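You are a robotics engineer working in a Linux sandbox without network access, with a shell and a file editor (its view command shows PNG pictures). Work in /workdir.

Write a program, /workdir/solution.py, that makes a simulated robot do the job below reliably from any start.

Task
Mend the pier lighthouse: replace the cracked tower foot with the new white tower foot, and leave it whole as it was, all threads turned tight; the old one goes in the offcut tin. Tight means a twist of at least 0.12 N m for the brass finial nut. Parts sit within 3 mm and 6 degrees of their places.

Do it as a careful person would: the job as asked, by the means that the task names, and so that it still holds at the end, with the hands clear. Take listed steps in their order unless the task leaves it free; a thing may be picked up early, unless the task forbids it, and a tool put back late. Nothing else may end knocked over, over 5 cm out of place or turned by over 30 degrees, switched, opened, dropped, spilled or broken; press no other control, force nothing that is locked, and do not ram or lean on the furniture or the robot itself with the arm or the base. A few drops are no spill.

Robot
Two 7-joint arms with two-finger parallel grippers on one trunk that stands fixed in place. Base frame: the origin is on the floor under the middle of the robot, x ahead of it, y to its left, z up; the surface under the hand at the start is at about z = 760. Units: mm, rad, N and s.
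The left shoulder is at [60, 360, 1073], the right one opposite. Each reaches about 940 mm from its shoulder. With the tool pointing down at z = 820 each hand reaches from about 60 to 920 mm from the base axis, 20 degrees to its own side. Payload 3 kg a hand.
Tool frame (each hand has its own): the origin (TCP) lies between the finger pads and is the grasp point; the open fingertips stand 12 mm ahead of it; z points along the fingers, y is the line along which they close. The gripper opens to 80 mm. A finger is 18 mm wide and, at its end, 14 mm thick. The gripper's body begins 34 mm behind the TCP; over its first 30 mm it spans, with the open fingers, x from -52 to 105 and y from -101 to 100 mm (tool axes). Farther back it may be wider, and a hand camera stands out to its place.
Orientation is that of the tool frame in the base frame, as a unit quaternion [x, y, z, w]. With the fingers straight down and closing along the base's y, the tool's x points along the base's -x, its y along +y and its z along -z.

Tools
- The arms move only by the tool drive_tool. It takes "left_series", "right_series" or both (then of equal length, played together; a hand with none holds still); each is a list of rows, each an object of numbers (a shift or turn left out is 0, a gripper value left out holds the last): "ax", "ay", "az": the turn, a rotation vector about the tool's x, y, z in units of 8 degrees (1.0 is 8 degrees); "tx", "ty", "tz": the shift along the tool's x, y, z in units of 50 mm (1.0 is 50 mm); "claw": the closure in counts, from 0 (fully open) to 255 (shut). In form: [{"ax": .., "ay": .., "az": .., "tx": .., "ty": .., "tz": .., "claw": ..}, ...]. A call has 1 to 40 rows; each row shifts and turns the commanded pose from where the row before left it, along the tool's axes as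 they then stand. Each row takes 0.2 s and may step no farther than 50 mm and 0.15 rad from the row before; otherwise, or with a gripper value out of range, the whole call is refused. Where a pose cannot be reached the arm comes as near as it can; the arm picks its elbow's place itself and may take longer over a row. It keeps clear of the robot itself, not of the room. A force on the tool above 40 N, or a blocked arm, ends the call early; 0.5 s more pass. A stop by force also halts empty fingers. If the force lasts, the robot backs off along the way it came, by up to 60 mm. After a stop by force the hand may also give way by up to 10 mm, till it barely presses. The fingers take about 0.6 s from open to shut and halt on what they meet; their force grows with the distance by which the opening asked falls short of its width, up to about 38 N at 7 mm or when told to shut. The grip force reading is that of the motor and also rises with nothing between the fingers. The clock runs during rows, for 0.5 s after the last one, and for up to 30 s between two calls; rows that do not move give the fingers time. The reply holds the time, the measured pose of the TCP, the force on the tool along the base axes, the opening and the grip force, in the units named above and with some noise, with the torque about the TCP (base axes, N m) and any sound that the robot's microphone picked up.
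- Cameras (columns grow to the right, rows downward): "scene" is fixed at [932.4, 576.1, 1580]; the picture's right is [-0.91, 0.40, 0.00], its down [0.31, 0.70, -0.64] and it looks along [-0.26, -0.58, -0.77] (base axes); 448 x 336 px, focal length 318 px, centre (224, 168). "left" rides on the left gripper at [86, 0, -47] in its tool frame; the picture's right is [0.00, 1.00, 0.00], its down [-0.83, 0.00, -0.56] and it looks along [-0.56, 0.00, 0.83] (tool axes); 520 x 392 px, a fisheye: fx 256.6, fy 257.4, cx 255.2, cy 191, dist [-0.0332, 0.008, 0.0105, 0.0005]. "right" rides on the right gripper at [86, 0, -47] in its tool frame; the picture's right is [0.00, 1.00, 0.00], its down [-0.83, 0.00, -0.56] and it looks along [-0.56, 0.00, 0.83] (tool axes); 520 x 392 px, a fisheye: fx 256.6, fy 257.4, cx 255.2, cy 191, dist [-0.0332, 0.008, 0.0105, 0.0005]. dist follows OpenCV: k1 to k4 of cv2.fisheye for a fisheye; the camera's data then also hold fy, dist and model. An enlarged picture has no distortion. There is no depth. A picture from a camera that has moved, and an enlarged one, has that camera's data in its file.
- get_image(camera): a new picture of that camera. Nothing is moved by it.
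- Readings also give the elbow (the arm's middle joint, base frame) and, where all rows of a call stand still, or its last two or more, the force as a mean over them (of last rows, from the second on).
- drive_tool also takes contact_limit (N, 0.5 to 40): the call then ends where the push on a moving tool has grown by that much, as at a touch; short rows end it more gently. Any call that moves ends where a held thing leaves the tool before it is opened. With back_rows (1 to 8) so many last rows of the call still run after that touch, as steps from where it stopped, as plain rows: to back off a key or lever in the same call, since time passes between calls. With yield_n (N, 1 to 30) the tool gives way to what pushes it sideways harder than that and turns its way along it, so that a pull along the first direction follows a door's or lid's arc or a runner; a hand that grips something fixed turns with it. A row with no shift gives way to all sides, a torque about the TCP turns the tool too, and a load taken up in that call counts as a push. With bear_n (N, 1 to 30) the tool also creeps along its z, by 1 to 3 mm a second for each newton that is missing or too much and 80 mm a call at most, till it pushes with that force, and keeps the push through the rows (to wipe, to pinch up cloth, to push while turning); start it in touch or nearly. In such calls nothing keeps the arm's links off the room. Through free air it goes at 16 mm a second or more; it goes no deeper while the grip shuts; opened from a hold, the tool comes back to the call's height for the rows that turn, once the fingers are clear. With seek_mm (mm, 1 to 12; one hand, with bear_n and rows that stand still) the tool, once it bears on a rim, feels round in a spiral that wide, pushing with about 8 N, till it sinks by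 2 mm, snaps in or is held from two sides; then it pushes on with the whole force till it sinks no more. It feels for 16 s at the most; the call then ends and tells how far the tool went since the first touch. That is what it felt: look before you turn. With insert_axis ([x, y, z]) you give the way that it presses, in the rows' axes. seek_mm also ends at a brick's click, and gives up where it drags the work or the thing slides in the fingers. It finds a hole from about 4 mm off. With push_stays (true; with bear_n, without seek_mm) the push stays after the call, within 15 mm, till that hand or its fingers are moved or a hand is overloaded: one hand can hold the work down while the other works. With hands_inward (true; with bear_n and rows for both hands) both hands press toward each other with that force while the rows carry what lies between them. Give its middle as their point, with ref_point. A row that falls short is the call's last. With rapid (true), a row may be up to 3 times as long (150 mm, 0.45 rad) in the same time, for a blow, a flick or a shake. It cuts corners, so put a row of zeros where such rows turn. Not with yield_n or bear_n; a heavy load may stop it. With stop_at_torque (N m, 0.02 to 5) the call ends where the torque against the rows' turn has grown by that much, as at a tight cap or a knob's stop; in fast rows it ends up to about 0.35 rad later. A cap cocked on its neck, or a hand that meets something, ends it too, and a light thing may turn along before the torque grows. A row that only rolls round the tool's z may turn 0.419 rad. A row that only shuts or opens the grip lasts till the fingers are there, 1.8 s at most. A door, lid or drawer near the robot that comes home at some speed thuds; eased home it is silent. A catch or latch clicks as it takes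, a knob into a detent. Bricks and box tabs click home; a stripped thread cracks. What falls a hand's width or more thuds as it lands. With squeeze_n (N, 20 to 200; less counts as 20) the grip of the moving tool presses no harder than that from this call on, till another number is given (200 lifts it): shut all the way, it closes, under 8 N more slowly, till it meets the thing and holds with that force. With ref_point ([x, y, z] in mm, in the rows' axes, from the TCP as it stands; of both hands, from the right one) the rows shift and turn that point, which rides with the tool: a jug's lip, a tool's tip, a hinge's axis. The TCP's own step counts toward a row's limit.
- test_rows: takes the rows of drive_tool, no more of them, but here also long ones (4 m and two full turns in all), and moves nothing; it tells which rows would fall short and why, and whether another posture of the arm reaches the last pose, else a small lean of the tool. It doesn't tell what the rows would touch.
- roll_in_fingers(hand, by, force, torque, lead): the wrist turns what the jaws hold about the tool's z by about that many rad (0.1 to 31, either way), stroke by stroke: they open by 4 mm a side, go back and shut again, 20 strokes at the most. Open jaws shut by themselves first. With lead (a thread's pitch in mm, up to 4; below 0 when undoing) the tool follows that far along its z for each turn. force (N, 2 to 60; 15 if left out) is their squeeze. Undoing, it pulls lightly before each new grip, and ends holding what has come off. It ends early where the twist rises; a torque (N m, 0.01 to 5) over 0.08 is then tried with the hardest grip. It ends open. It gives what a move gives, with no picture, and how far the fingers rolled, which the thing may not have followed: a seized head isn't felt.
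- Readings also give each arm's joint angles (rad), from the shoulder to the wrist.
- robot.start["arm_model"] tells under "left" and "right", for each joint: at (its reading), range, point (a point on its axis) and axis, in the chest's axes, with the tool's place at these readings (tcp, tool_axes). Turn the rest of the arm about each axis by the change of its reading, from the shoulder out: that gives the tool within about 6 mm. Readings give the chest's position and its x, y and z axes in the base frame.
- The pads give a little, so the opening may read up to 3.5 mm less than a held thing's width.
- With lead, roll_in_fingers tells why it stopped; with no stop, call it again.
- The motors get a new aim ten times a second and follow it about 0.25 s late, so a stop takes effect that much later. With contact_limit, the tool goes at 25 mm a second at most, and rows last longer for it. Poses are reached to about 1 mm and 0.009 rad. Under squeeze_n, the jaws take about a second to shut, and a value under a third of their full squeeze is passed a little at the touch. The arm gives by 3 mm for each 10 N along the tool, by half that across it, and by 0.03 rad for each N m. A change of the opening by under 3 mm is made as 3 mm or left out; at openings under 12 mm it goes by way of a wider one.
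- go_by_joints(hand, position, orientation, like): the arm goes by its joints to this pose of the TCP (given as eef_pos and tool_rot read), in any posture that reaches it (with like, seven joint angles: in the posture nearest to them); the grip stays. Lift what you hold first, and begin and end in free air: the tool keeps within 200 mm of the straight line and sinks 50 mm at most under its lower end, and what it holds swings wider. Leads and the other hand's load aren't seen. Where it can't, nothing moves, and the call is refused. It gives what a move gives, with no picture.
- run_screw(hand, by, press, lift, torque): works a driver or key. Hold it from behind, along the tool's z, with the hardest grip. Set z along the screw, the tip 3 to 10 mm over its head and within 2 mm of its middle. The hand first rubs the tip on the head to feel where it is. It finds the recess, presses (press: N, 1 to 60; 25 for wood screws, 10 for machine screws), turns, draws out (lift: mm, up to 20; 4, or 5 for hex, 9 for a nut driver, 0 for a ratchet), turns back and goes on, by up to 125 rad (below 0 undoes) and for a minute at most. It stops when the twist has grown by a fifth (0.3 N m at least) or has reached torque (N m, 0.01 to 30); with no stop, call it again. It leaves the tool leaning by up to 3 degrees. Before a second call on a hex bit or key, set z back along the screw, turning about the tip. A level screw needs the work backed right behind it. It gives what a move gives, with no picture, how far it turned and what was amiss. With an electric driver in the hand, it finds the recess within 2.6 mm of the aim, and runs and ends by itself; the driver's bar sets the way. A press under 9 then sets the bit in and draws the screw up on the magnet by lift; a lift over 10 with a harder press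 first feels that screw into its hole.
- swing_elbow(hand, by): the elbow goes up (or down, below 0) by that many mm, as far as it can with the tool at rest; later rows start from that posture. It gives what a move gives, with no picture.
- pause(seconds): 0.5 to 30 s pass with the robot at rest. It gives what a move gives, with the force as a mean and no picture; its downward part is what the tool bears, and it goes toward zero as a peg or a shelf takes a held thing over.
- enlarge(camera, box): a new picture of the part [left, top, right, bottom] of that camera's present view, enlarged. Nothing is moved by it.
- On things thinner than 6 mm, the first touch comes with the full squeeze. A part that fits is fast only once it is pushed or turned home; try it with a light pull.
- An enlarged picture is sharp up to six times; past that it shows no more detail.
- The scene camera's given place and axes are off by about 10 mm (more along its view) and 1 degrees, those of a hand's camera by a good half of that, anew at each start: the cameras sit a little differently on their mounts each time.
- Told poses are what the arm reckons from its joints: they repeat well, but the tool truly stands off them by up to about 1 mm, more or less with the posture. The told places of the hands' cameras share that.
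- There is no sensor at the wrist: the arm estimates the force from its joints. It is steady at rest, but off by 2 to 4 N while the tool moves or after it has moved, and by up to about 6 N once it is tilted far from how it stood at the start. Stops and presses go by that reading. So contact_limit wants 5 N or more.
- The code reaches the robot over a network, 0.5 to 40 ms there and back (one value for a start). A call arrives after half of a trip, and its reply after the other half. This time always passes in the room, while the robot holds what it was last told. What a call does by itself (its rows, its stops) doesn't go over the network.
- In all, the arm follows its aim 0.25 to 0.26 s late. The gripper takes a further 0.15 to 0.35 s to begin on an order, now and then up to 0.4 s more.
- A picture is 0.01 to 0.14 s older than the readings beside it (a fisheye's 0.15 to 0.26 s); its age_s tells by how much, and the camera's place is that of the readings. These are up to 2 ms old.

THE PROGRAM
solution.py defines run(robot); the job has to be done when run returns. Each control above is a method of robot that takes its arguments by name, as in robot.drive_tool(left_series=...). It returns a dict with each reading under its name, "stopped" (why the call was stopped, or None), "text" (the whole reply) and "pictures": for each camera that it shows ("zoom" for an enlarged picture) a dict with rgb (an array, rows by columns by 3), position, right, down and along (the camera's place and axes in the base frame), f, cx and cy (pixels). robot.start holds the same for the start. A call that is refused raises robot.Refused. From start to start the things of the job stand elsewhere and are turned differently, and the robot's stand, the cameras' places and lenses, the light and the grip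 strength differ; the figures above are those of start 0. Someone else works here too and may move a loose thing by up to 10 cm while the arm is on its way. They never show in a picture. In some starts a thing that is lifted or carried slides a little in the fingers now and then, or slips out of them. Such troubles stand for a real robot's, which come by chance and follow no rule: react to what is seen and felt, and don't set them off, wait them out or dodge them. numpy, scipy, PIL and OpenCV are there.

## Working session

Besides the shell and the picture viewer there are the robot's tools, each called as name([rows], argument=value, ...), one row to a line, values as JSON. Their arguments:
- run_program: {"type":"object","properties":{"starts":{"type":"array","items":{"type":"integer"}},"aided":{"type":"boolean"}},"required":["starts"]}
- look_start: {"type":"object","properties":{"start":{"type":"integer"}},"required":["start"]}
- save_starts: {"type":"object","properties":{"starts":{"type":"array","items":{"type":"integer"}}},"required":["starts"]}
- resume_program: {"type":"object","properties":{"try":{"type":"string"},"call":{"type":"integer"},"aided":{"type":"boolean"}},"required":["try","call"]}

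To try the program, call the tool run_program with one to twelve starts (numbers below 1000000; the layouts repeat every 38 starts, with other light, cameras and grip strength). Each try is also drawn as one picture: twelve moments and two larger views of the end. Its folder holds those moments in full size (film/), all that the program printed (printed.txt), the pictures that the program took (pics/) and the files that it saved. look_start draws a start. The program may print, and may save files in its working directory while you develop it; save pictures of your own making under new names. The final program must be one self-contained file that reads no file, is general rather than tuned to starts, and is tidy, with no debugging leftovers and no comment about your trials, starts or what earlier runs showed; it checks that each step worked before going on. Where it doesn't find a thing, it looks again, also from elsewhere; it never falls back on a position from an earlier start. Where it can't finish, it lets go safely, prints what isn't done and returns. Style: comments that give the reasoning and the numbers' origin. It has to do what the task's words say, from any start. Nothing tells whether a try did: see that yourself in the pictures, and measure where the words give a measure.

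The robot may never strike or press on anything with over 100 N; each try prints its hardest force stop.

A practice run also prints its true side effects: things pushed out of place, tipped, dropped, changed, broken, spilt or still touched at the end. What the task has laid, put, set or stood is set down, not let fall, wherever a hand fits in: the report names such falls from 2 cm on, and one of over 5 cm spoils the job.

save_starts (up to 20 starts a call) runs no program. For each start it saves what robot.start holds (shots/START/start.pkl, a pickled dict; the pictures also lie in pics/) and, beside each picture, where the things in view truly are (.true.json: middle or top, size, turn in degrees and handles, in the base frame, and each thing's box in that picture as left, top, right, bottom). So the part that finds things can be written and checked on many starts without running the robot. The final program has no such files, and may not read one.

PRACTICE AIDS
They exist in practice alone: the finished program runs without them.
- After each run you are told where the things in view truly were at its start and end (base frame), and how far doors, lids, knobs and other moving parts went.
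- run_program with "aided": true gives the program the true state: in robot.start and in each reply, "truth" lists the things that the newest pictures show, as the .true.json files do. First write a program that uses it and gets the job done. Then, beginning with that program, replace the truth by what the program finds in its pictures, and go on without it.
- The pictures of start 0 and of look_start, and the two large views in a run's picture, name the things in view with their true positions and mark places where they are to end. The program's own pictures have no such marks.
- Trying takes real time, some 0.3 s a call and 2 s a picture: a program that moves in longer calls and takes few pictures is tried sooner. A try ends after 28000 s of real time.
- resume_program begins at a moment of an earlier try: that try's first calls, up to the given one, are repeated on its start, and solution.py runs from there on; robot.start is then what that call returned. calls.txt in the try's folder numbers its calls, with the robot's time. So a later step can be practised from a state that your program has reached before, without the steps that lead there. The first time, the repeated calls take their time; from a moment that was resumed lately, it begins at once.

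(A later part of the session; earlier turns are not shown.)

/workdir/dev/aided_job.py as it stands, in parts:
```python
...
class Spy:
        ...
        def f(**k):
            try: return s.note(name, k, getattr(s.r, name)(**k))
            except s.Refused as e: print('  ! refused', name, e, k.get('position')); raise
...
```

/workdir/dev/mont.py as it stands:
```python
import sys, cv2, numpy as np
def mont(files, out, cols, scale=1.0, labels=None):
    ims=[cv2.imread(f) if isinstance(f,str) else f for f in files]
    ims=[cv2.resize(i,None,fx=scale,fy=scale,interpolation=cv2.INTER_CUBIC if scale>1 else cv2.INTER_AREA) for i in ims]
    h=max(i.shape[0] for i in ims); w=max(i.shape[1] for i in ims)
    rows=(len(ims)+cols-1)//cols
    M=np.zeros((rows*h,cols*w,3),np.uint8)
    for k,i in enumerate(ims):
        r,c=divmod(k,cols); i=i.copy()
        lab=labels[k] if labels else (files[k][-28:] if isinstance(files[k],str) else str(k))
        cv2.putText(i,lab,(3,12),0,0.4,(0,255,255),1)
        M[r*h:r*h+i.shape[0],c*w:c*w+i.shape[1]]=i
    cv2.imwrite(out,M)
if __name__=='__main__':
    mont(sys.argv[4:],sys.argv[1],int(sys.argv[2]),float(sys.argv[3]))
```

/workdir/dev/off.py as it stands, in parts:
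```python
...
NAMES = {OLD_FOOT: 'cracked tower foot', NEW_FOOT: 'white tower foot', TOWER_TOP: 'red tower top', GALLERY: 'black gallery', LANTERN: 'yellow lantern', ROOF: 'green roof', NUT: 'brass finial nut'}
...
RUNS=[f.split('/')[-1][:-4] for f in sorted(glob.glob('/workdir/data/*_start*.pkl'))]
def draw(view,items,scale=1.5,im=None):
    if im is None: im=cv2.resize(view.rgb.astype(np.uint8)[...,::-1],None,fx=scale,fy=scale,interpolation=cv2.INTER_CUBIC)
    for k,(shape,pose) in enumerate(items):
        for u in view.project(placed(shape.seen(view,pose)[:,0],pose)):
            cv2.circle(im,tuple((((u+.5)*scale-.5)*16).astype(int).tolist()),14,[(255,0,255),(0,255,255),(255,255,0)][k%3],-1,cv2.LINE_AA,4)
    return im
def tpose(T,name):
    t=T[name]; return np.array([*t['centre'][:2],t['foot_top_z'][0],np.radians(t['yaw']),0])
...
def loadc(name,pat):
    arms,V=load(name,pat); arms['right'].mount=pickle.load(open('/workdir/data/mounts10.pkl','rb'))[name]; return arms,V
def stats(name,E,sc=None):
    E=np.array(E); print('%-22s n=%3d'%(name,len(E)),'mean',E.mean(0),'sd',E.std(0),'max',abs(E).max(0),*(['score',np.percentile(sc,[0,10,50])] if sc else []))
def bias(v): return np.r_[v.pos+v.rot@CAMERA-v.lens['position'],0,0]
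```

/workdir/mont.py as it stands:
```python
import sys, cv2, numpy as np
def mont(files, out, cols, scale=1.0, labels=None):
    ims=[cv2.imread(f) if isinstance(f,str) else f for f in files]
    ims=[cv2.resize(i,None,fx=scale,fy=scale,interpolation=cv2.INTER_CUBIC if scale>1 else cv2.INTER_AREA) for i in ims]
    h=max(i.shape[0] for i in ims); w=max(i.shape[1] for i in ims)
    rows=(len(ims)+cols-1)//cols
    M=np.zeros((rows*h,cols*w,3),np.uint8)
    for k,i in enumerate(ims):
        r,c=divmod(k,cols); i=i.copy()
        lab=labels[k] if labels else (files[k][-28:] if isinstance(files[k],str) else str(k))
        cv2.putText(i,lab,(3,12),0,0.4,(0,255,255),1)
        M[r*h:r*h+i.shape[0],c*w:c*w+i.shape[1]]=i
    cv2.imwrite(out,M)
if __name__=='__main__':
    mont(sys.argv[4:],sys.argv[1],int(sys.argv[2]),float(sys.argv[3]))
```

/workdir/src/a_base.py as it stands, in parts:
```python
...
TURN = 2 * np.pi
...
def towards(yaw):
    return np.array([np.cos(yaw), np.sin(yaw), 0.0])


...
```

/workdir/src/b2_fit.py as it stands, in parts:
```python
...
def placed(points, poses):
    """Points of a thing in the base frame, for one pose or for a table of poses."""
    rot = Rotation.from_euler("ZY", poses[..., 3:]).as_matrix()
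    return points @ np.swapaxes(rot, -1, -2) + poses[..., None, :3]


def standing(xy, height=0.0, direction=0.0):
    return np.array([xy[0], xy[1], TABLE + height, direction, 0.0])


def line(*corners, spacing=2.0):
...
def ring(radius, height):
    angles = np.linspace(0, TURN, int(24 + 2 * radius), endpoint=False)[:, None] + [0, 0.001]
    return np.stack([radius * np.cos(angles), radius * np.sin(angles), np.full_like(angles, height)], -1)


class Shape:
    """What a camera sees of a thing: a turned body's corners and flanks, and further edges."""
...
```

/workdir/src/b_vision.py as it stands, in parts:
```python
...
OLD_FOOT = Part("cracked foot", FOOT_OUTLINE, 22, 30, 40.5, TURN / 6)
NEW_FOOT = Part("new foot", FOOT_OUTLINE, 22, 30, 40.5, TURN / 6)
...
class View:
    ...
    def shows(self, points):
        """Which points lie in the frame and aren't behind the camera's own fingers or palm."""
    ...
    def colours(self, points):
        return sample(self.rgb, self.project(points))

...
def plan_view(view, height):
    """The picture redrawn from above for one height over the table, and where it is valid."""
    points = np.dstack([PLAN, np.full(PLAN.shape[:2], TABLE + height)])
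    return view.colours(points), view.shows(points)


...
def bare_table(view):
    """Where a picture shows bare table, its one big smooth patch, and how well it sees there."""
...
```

View /workdir/v/a.png

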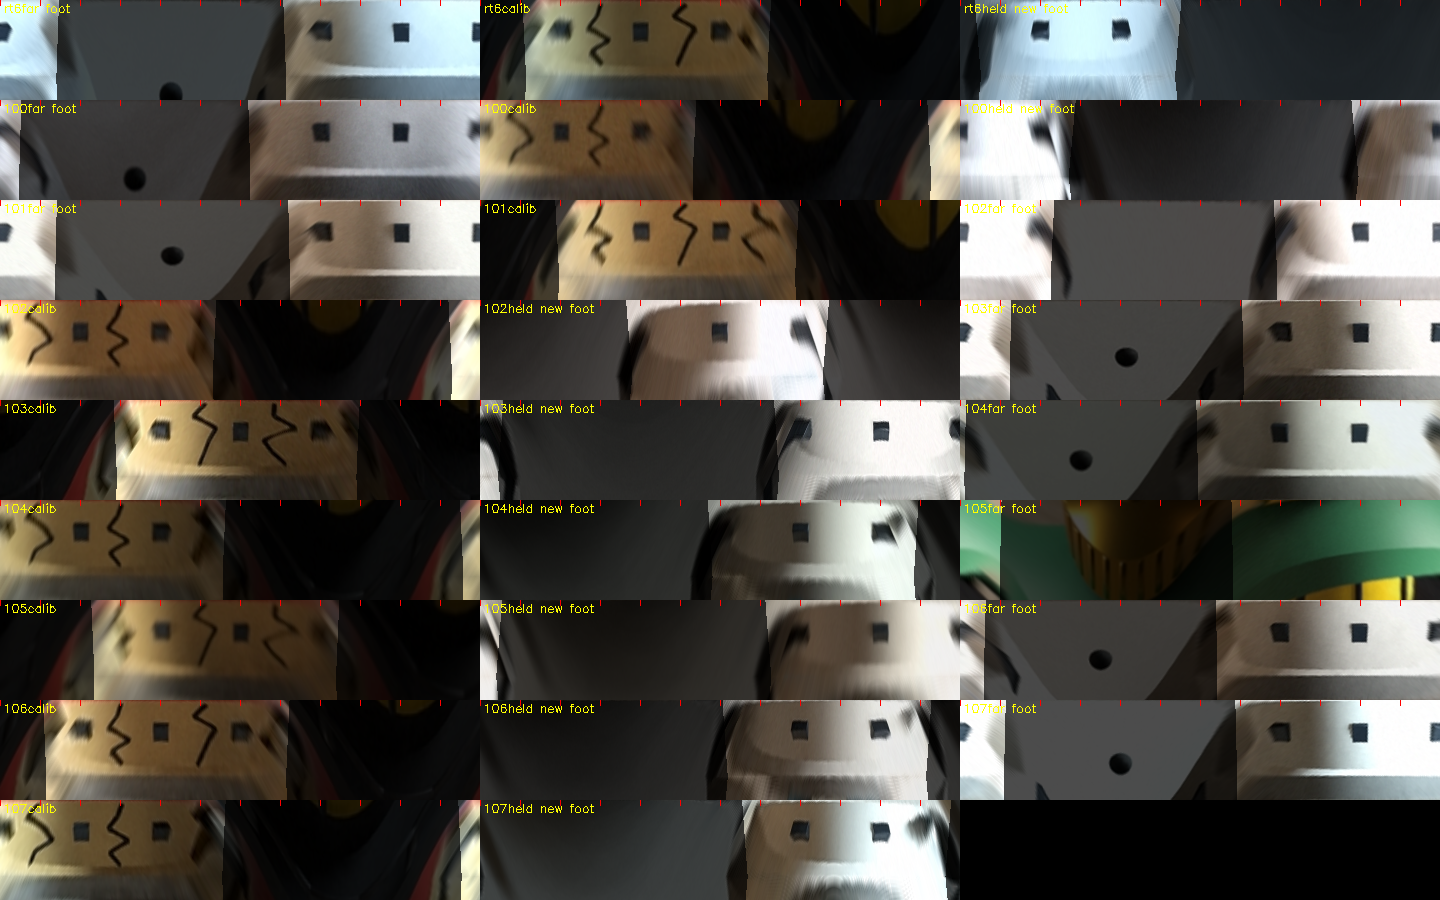

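```bash
cd /workdir && cat > dev/t5.py <<'E'
from off import *
import collections
E=collections.defaultdict(list); items=[]
for name in RUNS:
    arms,V=loadc(name,'^wide parked|^far foot|^held new|^table new|^wide tower|^in tin|^tin')
    for v in V:
        if v.arm is not arms['right']: continue
        if v.tag[0]=='w':
            rgb,shown=plan_view(v,0); bare,_=bare_table(v); wood=np.log(np.median(rgb[bare],0)+10)
            for p in (NEW+[OLD_FOOT] if 'parked' in v.tag else [NEW_FOOT,'teal']):
                if p=='teal': pts=placed(np.array([[x,y,9] for x in(-55,-45,45,55) for y in(-24,24)]),tpose(v.T,'model pier'))
                else: pts=placed(ring(.5*p.radius,p.height*.8)[:,0],tpose(v.T,NAMES[p]))
                if not v.shows(pts).all(): continue
                l=np.median(np.log(v.colours(pts[None])[0]+10),0)-wood; E[getattr(p,'name',p)].append(l)
        elif v.tag=='in tin':
            E['old in tin'].append(np.median(np.log(v.colours(placed(ring(10,36)[:,0],tpose(v.T,NAMES[OLD_FOOT]))[None])[0]+10),0)-wood)
        elif 'new' in v.tag or 'far' in v.tag: items.append((v,tpose(v.T,NAMES[NEW_FOOT])))
for k in E: print(k,len(E[k]),*np.percentile(E[k],[10,50,90],axis=0))
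for O in [((22,0),(22,8.3),(18.5,36))]+[((22,0),(22,8),(r,h),(18.5,36)) for r in(19.5,20,20.5) for h in(8.1,9,10)]:
    print(O,np.median([fit(v,Shape(O,[ring(2.9,36)]),t,(3,3,1.5,0,0))[1] for v,t in items[::2]]).round(3))
E
export OMP_NUM_THREADS=1 OPENBLAS_NUM_THREADS=1; python3 dev/t5.py; python3 - <<'E'
import sys; sys.path.insert(0,'/workdir/dev')
from off import *
def rim(L,W,R,H):
    c=[(sx*(L-R),sy*(W-R),H)+R*towards(q*TURN/4+a) for q,(sx,sy) in enumerate(((1,1),(-1,1),(-1,-1),(1,-1))) for a in np.linspace(0,TURN/4,4)]
    return line(*c,c[0],spacing=3)
items=[]
for name in RUNS:
    arms,V=loadc(name,'^tin')
    items+=[(v,standing(v.T['offcut tin_top']['top'],0,np.radians(84))+bias(v)) for v in V if v.arm is arms['right']]
for g in [(65,45,12,28),(64,44,12,28),(65,45,9,28),(64.5,44.5,10,28),(64,44,9,28),(63,43,9,28),(65,45,7,28)]:
    sh=Shape(edges=[rim(*g)]); F=[fit(v,sh,t,(4,4,0,.05,0)) for v,t in items]; stats(str(g),[(f[0]-t)[[0,1,3]] for f,(v,t) in zip(F,items)],[f[1] for f in F])
sh=Shape(edges=[rim(64.5,44.5,10,28)])
mont([draw(v,[(sh,fit(v,sh,t,(4,4,0,.05,0))[0])],1) for v,t in items[3:9]],'v/a.png',3,1)
E
```

```text
new foot 25 [-0.02 -0.    0.05] [0.16 0.23 0.31] [0.24 0.32 0.41]
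teal 15 [-1.66 -1.13 -0.9 ] [-1.46 -0.82 -0.55] [-1.22 -0.6  -0.36]
old in tin 9 [-0.17 -0.24 -0.51] [-0.03 -0.07 -0.33] [ 0.15  0.14 -0.06]
red tower top 9 [-0.22 -1.38 -1.44] [-0.09 -1.15 -1.23] [-0.03 -1.05 -1.07]
lantern 12 [-1.42 -1.38 -1.27] [-1.29 -1.23 -1.08] [-1.28 -1.18 -1.03]
roof 11 [-1.17 -0.48 -0.68] [-0.95 -0.3  -0.48] [-0.67 -0.19 -0.29]
finial nut 10 [-0.76 -0.91 -1.65] [-0.52 -0.73 -1.28] [-0.37 -0.54 -0.81]
cracked foot 11 [-0.34 -0.36 -0.34] [0.03 0.08 0.01] [0.21 0.31 0.25]
gallery 9 [-1.44 -1.45 -1.35] [-1.3  -1.33 -1.22] [-1.   -0.91 -0.75]
((22, 0), (22, 8.3), (18.5, 36)) 0.852
((22, 0), (22, 8), (19.5, 8.1), (18.5, 36)) 0.712
((22, 0), (22, 8), (19.5, 9), (18.5, 36)) 0.708
((22, 0), (22, 8), (19.5, 10), (18.5, 36)) 0.71
((22, 0), (22, 8), (20, 8.1), (18.5, 36)) 0.726
((22, 0), (22, 8), (20, 9), (18.5, 36)) 0.73
((22, 0), (22, 8), (20, 10), (18.5, 36)) 0.726
((22, 0), (22, 8), (20.5, 8.1), (18.5, 36)) 0.744
((22, 0), (22, 8), (20.5, 9), (18.5, 36)) 0.743
((22, 0), (22, 8), (20.5, 10), (18.5, 36)) 0.745
(65, 45, 12, 28)       n= 20 mean [0.5  1.19 0.01] sd [1.29 0.82 0.01] max [2.84 2.69 0.02] score [0.55 0.58 0.62]
(64, 44, 12, 28)       n= 20 mean [0.22 0.72 0.  ] sd [0.89 0.82 0.  ] max [2.1  2.19 0.01] score [0.53 0.57 0.65]
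(65, 45, 9, 28)        n= 20 mean [0.44 1.12 0.  ] sd [1.31 0.82 0.01] max [2.95 2.66 0.02] score [0.5  0.53 0.56]
(64.5, 44.5, 10, 28)   n= 20 mean [0.44 1.05 0.  ] sd [1.07 0.77 0.  ] max [2.42 2.46 0.01] score [0.65 0.7  0.79]
(64, 44, 9, 28)        n= 20 mean [0.26 1.02 0.  ] sd [0.91 0.71 0.01] max [2.17 2.34 0.01] score [0.55 0.59 0.69]
(63, 43, 9, 28)        n= 20 mean [ 0.02  1.11 -0.  ] sd [1.03 1.74 0.01] max [2.49 3.73 0.03] score [0.4  0.42 0.5 ]
(65, 45, 7, 28)        n= 20 mean [0.47 1.13 0.  ] sd [1.3  0.83 0.01] max [2.92 2.7  0.02] score [0.46 0.5  0.52]
```

View /workdir/v/a.png

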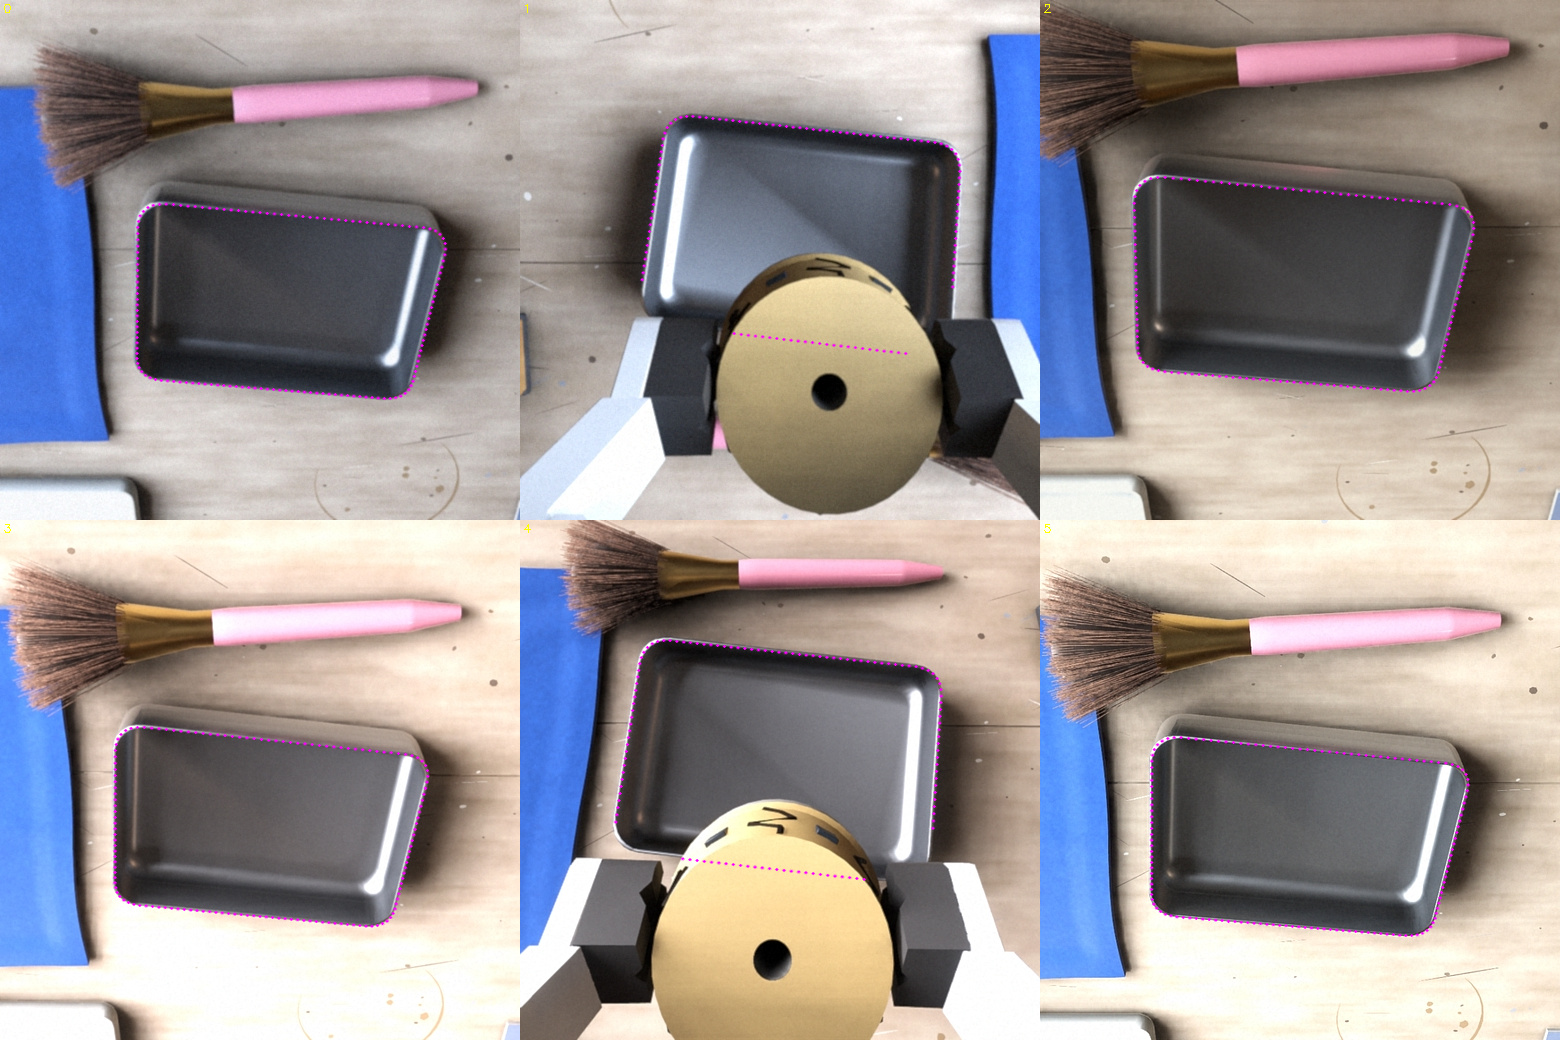

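```bash
cd /workdir && ls -la . src dev data | head -100 && cat src/a_base.py src/b_vision.py
```

```text
.:
total 88
drwxr-xr-x 10 agent agent  4096 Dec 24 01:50 .
drwxr-xr-x 22 root  root   4096 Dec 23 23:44 ..
drwxr-xr-x  2 agent agent  4096 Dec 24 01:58 data
drwxr-xr-x  2 agent agent  4096 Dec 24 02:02 dev
-rw-r--r--  1 agent agent   800 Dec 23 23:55 mont.py
drwxr-xr-x  2 agent agent  4096 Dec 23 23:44 pics
drwxr-xr-x 35 agent agent  4096 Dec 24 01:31 runs
drwxr-xr-x 42 agent agent  4096 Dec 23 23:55 shots
-rw-r--r--  1 agent agent 34013 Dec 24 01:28 solution.py
drwxr-xr-x  2 agent agent  4096 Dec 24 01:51 src
drwxr-xr-x  3 agent agent  4096 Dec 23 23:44 start0
-rw-r--r--  1 agent agent   756 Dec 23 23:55 tab.py
-rw-r--r--  1 agent agent   545 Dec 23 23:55 tab2.py
drwxr-xr-x  2 agent agent  4096 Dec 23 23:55 v

data:
total 710404
drwxr-xr-x  2 agent agent     4096 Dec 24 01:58 .
drwxr-xr-x 10 agent agent     4096 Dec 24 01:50 ..
-rw-r--r--  1 agent agent 25547702 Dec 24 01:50 014_start0.pkl
-rw-r--r--  1 agent agent 26364212 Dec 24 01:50 014_start22.pkl
-rw-r--r--  1 agent agent 57164462 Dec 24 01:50 014_start6.pkl
-rw-r--r--  1 agent agent 58790630 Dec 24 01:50 015_start100.pkl
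-rw-r--r--  1 agent agent 18464262 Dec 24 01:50 015_start101.pkl
-rw-r--r--  1 agent agent 29438261 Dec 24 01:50 015_start102.pkl
-rw-r--r--  1 agent agent 57976817 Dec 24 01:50 015_start103.pkl
-rw-r--r--  1 agent agent 61235709 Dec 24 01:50 015_start104.pkl
-rw-r--r--  1 agent agent 57973305 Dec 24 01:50 015_start105.pkl
-rw-r--r--  1 agent agent 57974595 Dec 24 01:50 015_start106.pkl
-rw-r--r--  1 agent agent 58587456 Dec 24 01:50 015_start107.pkl
-rw-r--r--  1 agent agent 59607231 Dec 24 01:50 015_start108.pkl
-rw-r--r--  1 agent agent 64305187 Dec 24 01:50 015_start113.pkl
-rw-r--r--  1 agent agent 35145306 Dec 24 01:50 015_start114.pkl
-rw-r--r--  1 agent agent 58804578 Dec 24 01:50 015_start131.pkl
-rw-r--r--  1 agent agent     2592 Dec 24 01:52 mounts.pkl
-rw-r--r--  1 agent agent     1512 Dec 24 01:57 mounts00.pkl
-rw-r--r--  1 agent agent     1512 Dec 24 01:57 mounts10.pkl
-rw-r--r--  1 agent agent     1512 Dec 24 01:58 mounts11.pkl

dev:
total 172
drwxr-xr-x  2 agent agent  4096 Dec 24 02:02 .
drwxr-xr-x 10 agent agent  4096 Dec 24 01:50 ..
-rw-r--r--  1 agent agent  1519 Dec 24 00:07 a3.py
-rw-r--r--  1 agent agent  1331 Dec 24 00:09 a4.py
-rw-r--r--  1 agent agent  1052 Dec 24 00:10 a5.py
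-rw-r--r--  1 agent agent 11750 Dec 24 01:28 aided_job.py
-rw-r--r--  1 agent agent   614 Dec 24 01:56 c1.py
-rw-r--r--  1 agent agent   550 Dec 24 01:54 c2.py
-rw-r--r--  1 agent agent   772 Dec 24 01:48 calls.py
-rw-r--r--  1 agent agent  1308 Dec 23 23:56 e1.py
-rw-r--r--  1 agent agent  1072 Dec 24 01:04 e10.py
-rw-r--r--  1 agent agent   820 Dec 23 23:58 e2.py
-rw-r--r--  1 agent agent  1111 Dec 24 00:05 e3.py
-rw-r--r--  1 agent agent   781 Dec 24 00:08 e4.py
-rw-r--r--  1 agent agent  3427 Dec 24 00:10 e5.py
-rw-r--r--  1 agent agent  1876 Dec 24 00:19 e6.py
-rw-r--r--  1 agent agent   610 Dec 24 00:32 e7.py
-rw-r--r--  1 agent agent   627 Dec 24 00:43 e8.py
-rw-r--r--  1 agent agent  2289 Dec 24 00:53 e9.py
-rw-r--r--  1 agent agent   577 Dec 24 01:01 g1.py
-rw-r--r--  1 agent agent  2186 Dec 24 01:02 g2.py
-rw-r--r--  1 agent agent  5051 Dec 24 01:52 geo.py
-rw-r--r--  1 agent agent  1495 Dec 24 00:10 kin.py
-rw-r--r--  1 agent agent  4397 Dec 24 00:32 lib0.py
-rw-r--r--  1 agent agent   800 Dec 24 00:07 mont.py
-rw-r--r--  1 agent agent  1076 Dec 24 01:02 o1.py
-rw-r--r--  1 agent agent  2501 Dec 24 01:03 o2.py
-rw-r--r--  1 agent agent  2513 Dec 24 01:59 off.py
-rw-r--r--  1 agent agent  2698 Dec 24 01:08 p1.py
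-rw-r--r--  1 agent agent   598 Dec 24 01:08 p2.py
-rw-r--r--  1 agent agent  1120 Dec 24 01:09 p3.py
-rw-r--r--  1 agent agent   376 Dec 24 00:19 showlog.py
-rw-r--r--  1 agent agent  1670 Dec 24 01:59 t1.py
-rw-r--r--  1 agent agent  1695 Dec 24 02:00 t2.py
-rw-r--r--  1 agent agent  1975 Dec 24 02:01 t3.py
-rw-r--r--  1 agent agent   784 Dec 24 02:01 t4.py
-rw-r--r--  1 agent agent  1388 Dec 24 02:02 t5.py
-rw-r--r--  1 agent agent  1561 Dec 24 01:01 vis0.py
-rw-r--r--  1 agent agent  2872 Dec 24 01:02 vis1.py

src:
total 52
drwxr-xr-x  2 agent agent  4096 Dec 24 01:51 .
drwxr-xr-x 10 agent agent  4096 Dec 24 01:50 ..
-rw-r--r--  1 agent agent  1900 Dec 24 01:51 a_base.py
-rw-r--r--  1 agent agent  6334 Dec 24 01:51 b2_fit.py
-rw-r--r--  1 agent agent  1769 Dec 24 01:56 b3_shapes.py
-rw-r--r--  1 agent agent  6717 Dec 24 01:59 b_vision.py
-rw-r--r--  1 agent agent 10381 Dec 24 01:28 c_arm.py
-rw-r--r--  1 agent agent  4162 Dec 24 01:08 d_plan.py
"""Mend the pier lighthouse.

The lighthouse is a stack of turned parts on a rod, held by a finial nut. One hand
unscrews the nut, stands the parts on free table, puts the cracked foot in the tin,
threads the new foot and the parts back on and turns the nut tight. Every place comes
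from fitting the things' outlines to pictures from the hand's camera.
Lengths are in mm, angles in rad.
"""
from dataclasses import dataclass

import cv2
import numpy as np
from scipy.optimize import least_squares
from scipy.spatial.transform import Rotation

TABLE = 760.0
UP = np.array([0.0, 0.0, 1.0])
TURN = 2 * np.pi
CLEAR = TABLE + 210      # a TCP this high carries any part over the finial (156 tall)
LEAN = np.radians(43)    # so leant, the rod passes between the palm and the camera
CAMERA = np.array([86.0, 0.0, -47.0])   # in the tool frame, as given
GIVE = 0.3               # mm that the arm yields for each newton along the tool
STILL = [{"tx": 0.0}]


class Trouble(Exception):
    """A step didn't work out."""


def rotation(vector):
    return cv2.Rodrigues(np.asarray(vector, float))[0]


def rotation_vector(matrix):
    return Rotation.from_matrix(matrix).as_rotvec()


def facing(yaw, lean=0.0):
    """Fingers down, with the hand's body leaning off toward the direction yaw."""
    return rotation(yaw * UP) @ rotation([0, lean, 0]) @ np.diag([-1.0, 1.0, -1.0])


def yaw_of(rot):
    return np.arctan2(-rot[0, 1], rot[1, 1])


def towards(yaw):
    return np.array([np.cos(yaw), np.sin(yaw), 0.0])


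def wrap(angle, period=TURN):
    return (angle + period / 2) % period - period / 2


def at(xy, z):
    return np.array([xy[0], xy[1], z], float)


def norm(vectors):
    return np.linalg.norm(vectors, axis=-1)


def ramp(x, zero, one):
    return np.clip((x - zero) / (one - zero), 0, 1)


def blur(image, sigma):
    return cv2.GaussianBlur(np.asarray(image, np.float32), (0, 0), sigma)


# --------------------------------------------------------------------------- the parts

@dataclass(frozen=True)
class Part:
    """A turned part; sizes were measured on enlarged pictures."""
    name: str
    outline: tuple      # corners (radius, height) from its underside up
    seat: float         # its underside in the lighthouse, over the table
    grip: float         # the TCP over its underside: the pads touch no other part
    width: float        # what the opening reads when it is held
    repeat: float       # it looks the same after this turn
    lean: float = LEAN

    @property
    def height(self):
        return self.outline[-1][1]

    @property
    def radius(self):
        return max(radius for radius, _ in self.outline)


FOOT_OUTLINE = ((22, 0), (22, 8.3), (18.5, 36))
OLD_FOOT = Part("cracked foot", FOOT_OUTLINE, 22, 30, 40.5, TURN / 6)
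NEW_FOOT = Part("new foot", FOOT_OUTLINE, 22, 30, 40.5, TURN / 6)
TOWER_TOP = Part("red tower top", ((18.4, 0), (16, 30)), 58, 24, 33.5, TURN / 24)
GALLERY = Part("gallery", ((20, 0), (23, 2), (23, 9)), 88, 15.5, 45, TURN / 16)
LANTERN = Part("lantern", ((13, 0), (13, 7.6), (13, 24)), 97, 23, 25, TURN / 8)
ROOF = Part("roof", ((17, 0), (17, 8), (3, 15)), 121, 15.5, 33, TURN / 24)
NUT = Part("finial nut", ((8, 0), (10, 1.7), (10, 11), (2.9, 15), (1.4, 20)), 136, 13.5, 19, TURN / 20, 0.0)


# ------------------------------------------------------------------------ the pictures

class View:
    """A picture with its camera. A hand's camera sits a few mm off its given place:
    mount holds that shift and its turn (in 1/100 rad), both in the picture's axes."""

    def __init__(self, picture, arm=None):
        self.lens, self.arm, self.fields = picture, arm, {}
        self.rgb = picture["rgb"].astype(np.float32)
        self.told_axes = Rotation.from_matrix(
            np.transpose([picture[axis] for axis in ("right", "down", "along")])).as_matrix()
        if arm:
            self.pos, self.rot, self.gap = arm.pos, arm.rot, arm.gap

    def camera(self):
        if not self.arm:
            return np.array(self.lens["position"], float), self.told_axes
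        shift, turn = self.arm.mount[:3], self.arm.mount[3:] / 100
        return self.pos + self.rot @ CAMERA + self.told_axes @ shift, self.told_axes @ rotation(turn)

    def project(self, points):
        (eye, axes), lens = self.camera(), self.lens
        x, y, z = np.moveaxis((points - eye) @ axes, -1, 0)
        if lens.get("model") == "fisheye":
            across = np.hypot(x, y) + 1e-9
            angle = np.arctan2(across, z)
            scale = angle * np.polyval([*lens["dist"][::-1], 1], angle ** 2) / across
        else:
            scale = 1 / np.maximum(z, 1)
        return np.stack([lens["cx"] + lens["f"] * x * scale,
                         lens["cy"] + lens.get("fy", lens["f"]) * y * scale], -1)

    def shows(self, points):
        """Which points lie in the frame and aren't behind the camera's own fingers or palm."""
        pixels = self.project(points)
        shown = ((pixels > 3) & (pixels < np.array(self.rgb.shape[1::-1]) - 4)).all(-1)
        if self.arm:
            eye, way = (self.camera()[0] - self.pos) @ self.rot, (points - self.camera()[0]) @ self.rot
            inner, outer = self.gap / 2 - 2, self.gap / 2 + 30
            for box in (((-12, inner, -40), (12, outer, 14)), ((-12, -outer, -40), (12, -inner, 14)),
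                        ((-26, -105, -100), (26, 105, -31))):
                crossings = (np.array(box) - eye) / (way[..., None, :] + 1e-9)
                shown &= crossings.min(-2).max(-1).clip(0) > crossings.max(-2).min(-1).clip(None, 1)
        return shown

    def colours(self, points):
        return sample(self.rgb, self.project(points))

    def pixel_size(self, point):
        return norm(point - self.camera()[0]) / self.lens["f"]

    def edge_field(self, spread):
        """Cosine and sine of twice the edges' direction, spread by so many pixels. Faint and
        strong edges count alike, and the grain, which runs all ways, cancels out."""
        spread = round(spread, 1)
        if not self.fields:
            level = np.log(blur(self.rgb, 1) + 25)
            x, y = cv2.Sobel(level, -1, 1, 0) / 8, cv2.Sobel(level, -1, 0, 1) / 8
            xx, xy, yy = (x * x).mean(2), (x * y).mean(2), (y * y).mean(2)
            self.fields[0] = np.dstack([xx - yy, 2 * xy]) / (blur(xx + yy, 2.5) + 0.012 ** 2)[..., None]
        if spread not in self.fields:
            self.fields[spread] = blur(self.fields[0], spread) * np.hypot(spread, 1) / 2.5
        return self.fields[spread]


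def sample(image, pixels):
    """The image at a table of pixel places."""
    return cv2.remap(image, np.clip(pixels, -9, 999).astype(np.float32), None, cv2.INTER_LINEAR)


CELL = 2.0
PLAN = np.stack(np.meshgrid(np.arange(200, 1100, CELL), np.arange(-900, 900, CELL), indexing="ij"), -1)


def plan_view(view, height):
    """The picture redrawn from above for one height over the table, and where it is valid."""
    points = np.dstack([PLAN, np.full(PLAN.shape[:2], TABLE + height)])
    return view.colours(points), view.shows(points)


def on_plan(layer, xy):
    cells = np.clip(((xy - PLAN[0, 0]) / CELL).round().astype(int), 0, np.array(layer.shape) - 1)
    return layer[cells[..., 0], cells[..., 1]]


def bare_table(view):
    """Where a picture shows bare table, its one big smooth patch, and how well it sees there."""
    rgb, shown = plan_view(view, 0)
    level = np.log(rgb + 15)
    rough = blur(np.abs(blur(level, 1) - blur(level, 4)).max(2), 2) > 0.028
    _, labels, stats, _ = cv2.connectedComponentsWithStats(rough.astype(np.uint8))
    rough &= stats[labels, cv2.CC_STAT_AREA] > 70       # smaller marks are the wood's own
    smooth = cv2.morphologyEx((shown & ~rough).astype(np.uint8), cv2.MORPH_OPEN, np.ones((5, 5)))
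    _, labels = cv2.connectedComponents(smooth, connectivity=4)
    light = np.bincount(labels.ravel(), (rgb.mean(2) * smooth).ravel())
    eye = view.camera()[0]
    detail = view.lens["f"] * (eye[2] - TABLE) / (norm(PLAN - eye[:2]) ** 2 + (eye[2] - TABLE) ** 2)
    return labels == light.argmax(), shown * detail ** 2


TIN_HEIGHT = 28


def tin_rim(tin):
    """Points all round the tin's rim: 130 by 90 with corners of radius 12."""
    points = []
    for quarter, (length, width) in enumerate([(65, 45), (45, 65)] * 2):
        side = [(length, y, 0) for y in np.arange(12 - width, width - 12, 2.5)]
        side += [(length - 12 + 12 * np.cos(a), width - 12 + 12 * np.sin(a), 0) for a in np.arange(8) * TURN / 32]
        points.append(side @ rotation((tin[2] + quarter * TURN / 4) * UP).T)
    return np.vstack(points) + at(tin, TABLE + TIN_HEIGHT)
```

```bash
cd /workdir && cat src/b2_fit.py src/b3_shapes.py
```

```text
# ---------------------------------------------------------------------- outline fitting
# A pose is (x, y, z, direction, tilt): a thing's underside, and its axis tilted toward
# that direction. Edges are pairs of points close together, in the thing's own frame.

def placed(points, poses):
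    """Points of a thing in the base frame, for one pose or for a table of poses."""
    rot = Rotation.from_euler("ZY", poses[..., 3:]).as_matrix()
    return points @ np.swapaxes(rot, -1, -2) + poses[..., None, :3]


def standing(xy, height=0.0, direction=0.0):
    return np.array([xy[0], xy[1], TABLE + height, direction, 0.0])


def line(*corners, spacing=2.0):
    edges = []
    for start, end in zip(np.array(corners[:-1], float), np.array(corners[1:], float)):
        count = int(norm(end - start) / spacing) + 1
        points = start + (np.arange(count)[:, None] + 0.5) / count * (end - start)
        edges.append(np.stack([points, points + (end - start) / 1000], 1))
    return np.vstack(edges)


def ring(radius, height):
    angles = np.linspace(0, TURN, int(24 + 2 * radius), endpoint=False)[:, None] + [0, 0.001]
    return np.stack([radius * np.cos(angles), radius * np.sin(angles), np.full_like(angles, height)], -1)


class Shape:
    """What a camera sees of a thing: a turned body's corners and flanks, and further edges."""

    def __init__(self, outline=(), edges=(), cover=None):
        self.outline, self.edges = outline, [ring(*corner) for corner in outline] + list(edges)
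        self.cover = outline if cover is None else cover    # the turned body that hides edges

    def hidden(self, points, eye):
        if not len(self.cover):
            return np.zeros(len(points), bool)
        way = (eye - points) / norm(eye - points)[:, None]
        ray = points + np.arange(1, 160, 1.5)[:, None, None] * way
        radii, heights = np.transpose(self.cover)
        return (norm(ray[..., :2]) < np.interp(ray[..., 2], heights, radii, 0, 0) - 0.15).any(0)

    def seen(self, view, pose):
        """The edges in sight when the thing has about this pose."""
        eye = (view.camera()[0] - pose[:3]) @ Rotation.from_euler("ZY", pose[3:]).as_matrix()
        edges = list(self.edges)
        for (low_radius, low), (high_radius, high) in zip(self.outline, self.outline[1:]):
            # A cone's flanks are where the line of sight grazes it.
            cosine = (low_radius + (high_radius - low_radius) / (high - low + 1e-6) * (eye[2] - low)) / norm(eye[:2])
            if high - low > 2 and abs(cosine) < 1:
                for side in (-1, 1):
                    out = towards(np.arctan2(eye[1], eye[0]) + side * np.arccos(cosine))
                    edges.append(line(low_radius * out + low * UP, high_radius * out + high * UP))
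        edges = np.vstack(edges)
        return edges[~self.hidden(edges[:, 0], eye) & view.shows(placed(edges[:, 0], pose))]


def drawn(view, edges, poses):
    """Where the edges fall in the picture, and their normals there."""
    pixels = view.project(placed(edges[:, 0], poses))
    along = view.project(placed(edges[:, 1], poses)) - pixels
    return pixels, along[..., ::-1] * [1, -1] / (norm(along)[..., None] + 1e-12)


def response(field, pixels, normals):
    """How clearly the picture has edges with these normals at these places."""
    found, (x, y) = sample(field, pixels), np.moveaxis(normals, -1, 0)
    return found[..., 0] * (x * x - y * y) + found[..., 1] * 2 * x * y


def match(view, shape, poses, slack):
    """For poses alike, how well the shape's edges lie on the picture's, give or take slack mm."""
    middle = poses[len(poses) // 2]
    edges = shape.seen(view, middle)
    if len(edges) < 12:
        return np.zeros(len(poses))
    field = view.edge_field(slack / view.pixel_size(middle[:3]))
    return np.concatenate([response(field, *drawn(view, edges, some)).mean(1)
                           for some in np.array_split(poses, len(poses) // 500 + 1)])


def around(pose, spans, steps):
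    """A grid of poses up to spans away."""
    ranges = [np.arange(-(span // step), span // step + 1) * step for span, step in zip(spans, steps)]
    return pose + np.stack(np.meshgrid(*ranges, indexing="ij"), -1).reshape(-1, 5)


def search(view, shape, pose, spans, step):
    """The best pose on a grid of this step; a turn counts by the way of a point 40 mm out."""
    poses = around(pose, spans, [step, step, step, step / 40, step / 40])
    return poses[match(view, shape, poses, 0.7 * step).argmax()]


def polish(views, shape, pose, doubt, slack=1.2, mount_doubt=np.zeros(6)):
    """Draw a shape onto the nearest edges of the pictures by least squares, with ever less slack.
    Doubt says how far each figure of the pose, or of the camera's mount, may be off."""
    arm, doubt = views[0].arm, np.diag(np.r_[doubt, mount_doubt])
    first, ways = np.r_[pose, arm.mount], doubt[doubt.any(1)]
    shares = np.zeros(len(ways))

    def adopt(some):
        values = first + some @ ways
        arm.mount = values[5:]
        return values[:5]

    for width in np.geomspace(slack, 0.25, 16):
        stiffness, pull = np.eye(len(ways)), -shares
        for view in views:
            pose = adopt(shares)
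            edges = shape.seen(view, pose)
            if len(edges) < 12:
                continue
            pixels, normals = drawn(view, edges, pose)
            steps = np.linspace(-2.5, 2.5, 31)[:, None]
            offsets = steps * max(width / view.pixel_size(pose[:3]), 1.2)
            weights = response(view.edge_field(0), pixels + offsets[..., None] * normals, normals)
            weights = weights.clip(0) ** 2 * np.exp(-steps ** 2 / 2) / 15
            slopes = np.array([((drawn(view, edges, adopt(shares + nudge))[0] - pixels) * normals).sum(1) * 1000
                               for nudge in np.eye(len(ways)) / 1000])
            stiffness += slopes * weights.sum(0) @ slopes.T
            pull = pull + slopes @ (weights * offsets).sum(0)
        shares = shares + np.linalg.solve(stiffness, pull)
    return adopt(shares)


def fit(view, shape, pose, spans, step=1.5):
    """The pose within about spans of the given one that matches best, and how well it does."""
    pose = polish([view], shape, search(view, shape, pose, spans, step), spans, step)
    return pose, match(view, shape, pose[None], 0.3)[0]


BORE = 2.9
RAILING = (22.5, 15)
TIP = 145       # the rod's tip over the table
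PIER_EDGES = [line((65, 32, 9), (-65, 32, 9), (-65, -32, 9), (65, -32, 9), (65, 32, 9), spacing=3),
              line(*[28.3 * towards(corner * TURN / 8) + 22 * UP for corner in range(9)], spacing=3),
              *[line((25 * end, 11, 21), (63 * end, 11, 21), (63 * end, -11, 21), (25 * end, -11, 21), spacing=3)
                for end in (-1, 1)]]


def stacked(parts):
    return [(radius, part.seat + height) for part in parts for radius, height in part.outline]


def part_shape(part):
    rings = [(BORE, 0)] + [(BORE, part.height)] * (part is not NUT) + [RAILING] * (part is GALLERY)
    return Shape(part.outline, [ring(*corner) for corner in rings])


def tower_shape(parts):
    """The pier with these parts on its rod."""
    rings = [ring(RAILING[0], GALLERY.seat + RAILING[1])] * (GALLERY in parts)
    return Shape(stacked([part for part in parts if part is not NUT]), PIER_EDGES + rings, stacked(parts))


def calibrate(views, shape, pose):
    """Find how the camera truly sits on the hand, from views of a thing that stands still.
    The camera's shift turns with the hand and the thing's place doesn't, which tells them apart."""
    for span, step in ((33, 3), (6, 1.5)):
        found = [search(view, shape, pose, (span, span, span, 0, 0), step)[:3] - pose[:3] for view in views]
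        causes = np.vstack([np.c_[-view.camera()[1], np.eye(3)[:, :2]] for view in views])
        shifts = np.linalg.lstsq(causes, np.ravel(found), rcond=None)[0]
        views[0].arm.mount[:3] += shifts[:3]
        pose = pose + [*shifts[3:], 0, 0, 0]
    for slack in (3, 1):
        pose = polish(views, shape, pose, (5, 5, 0, 0.1, 0), slack, (4, 4, 10, 1, 1, 1))
    return pose
```

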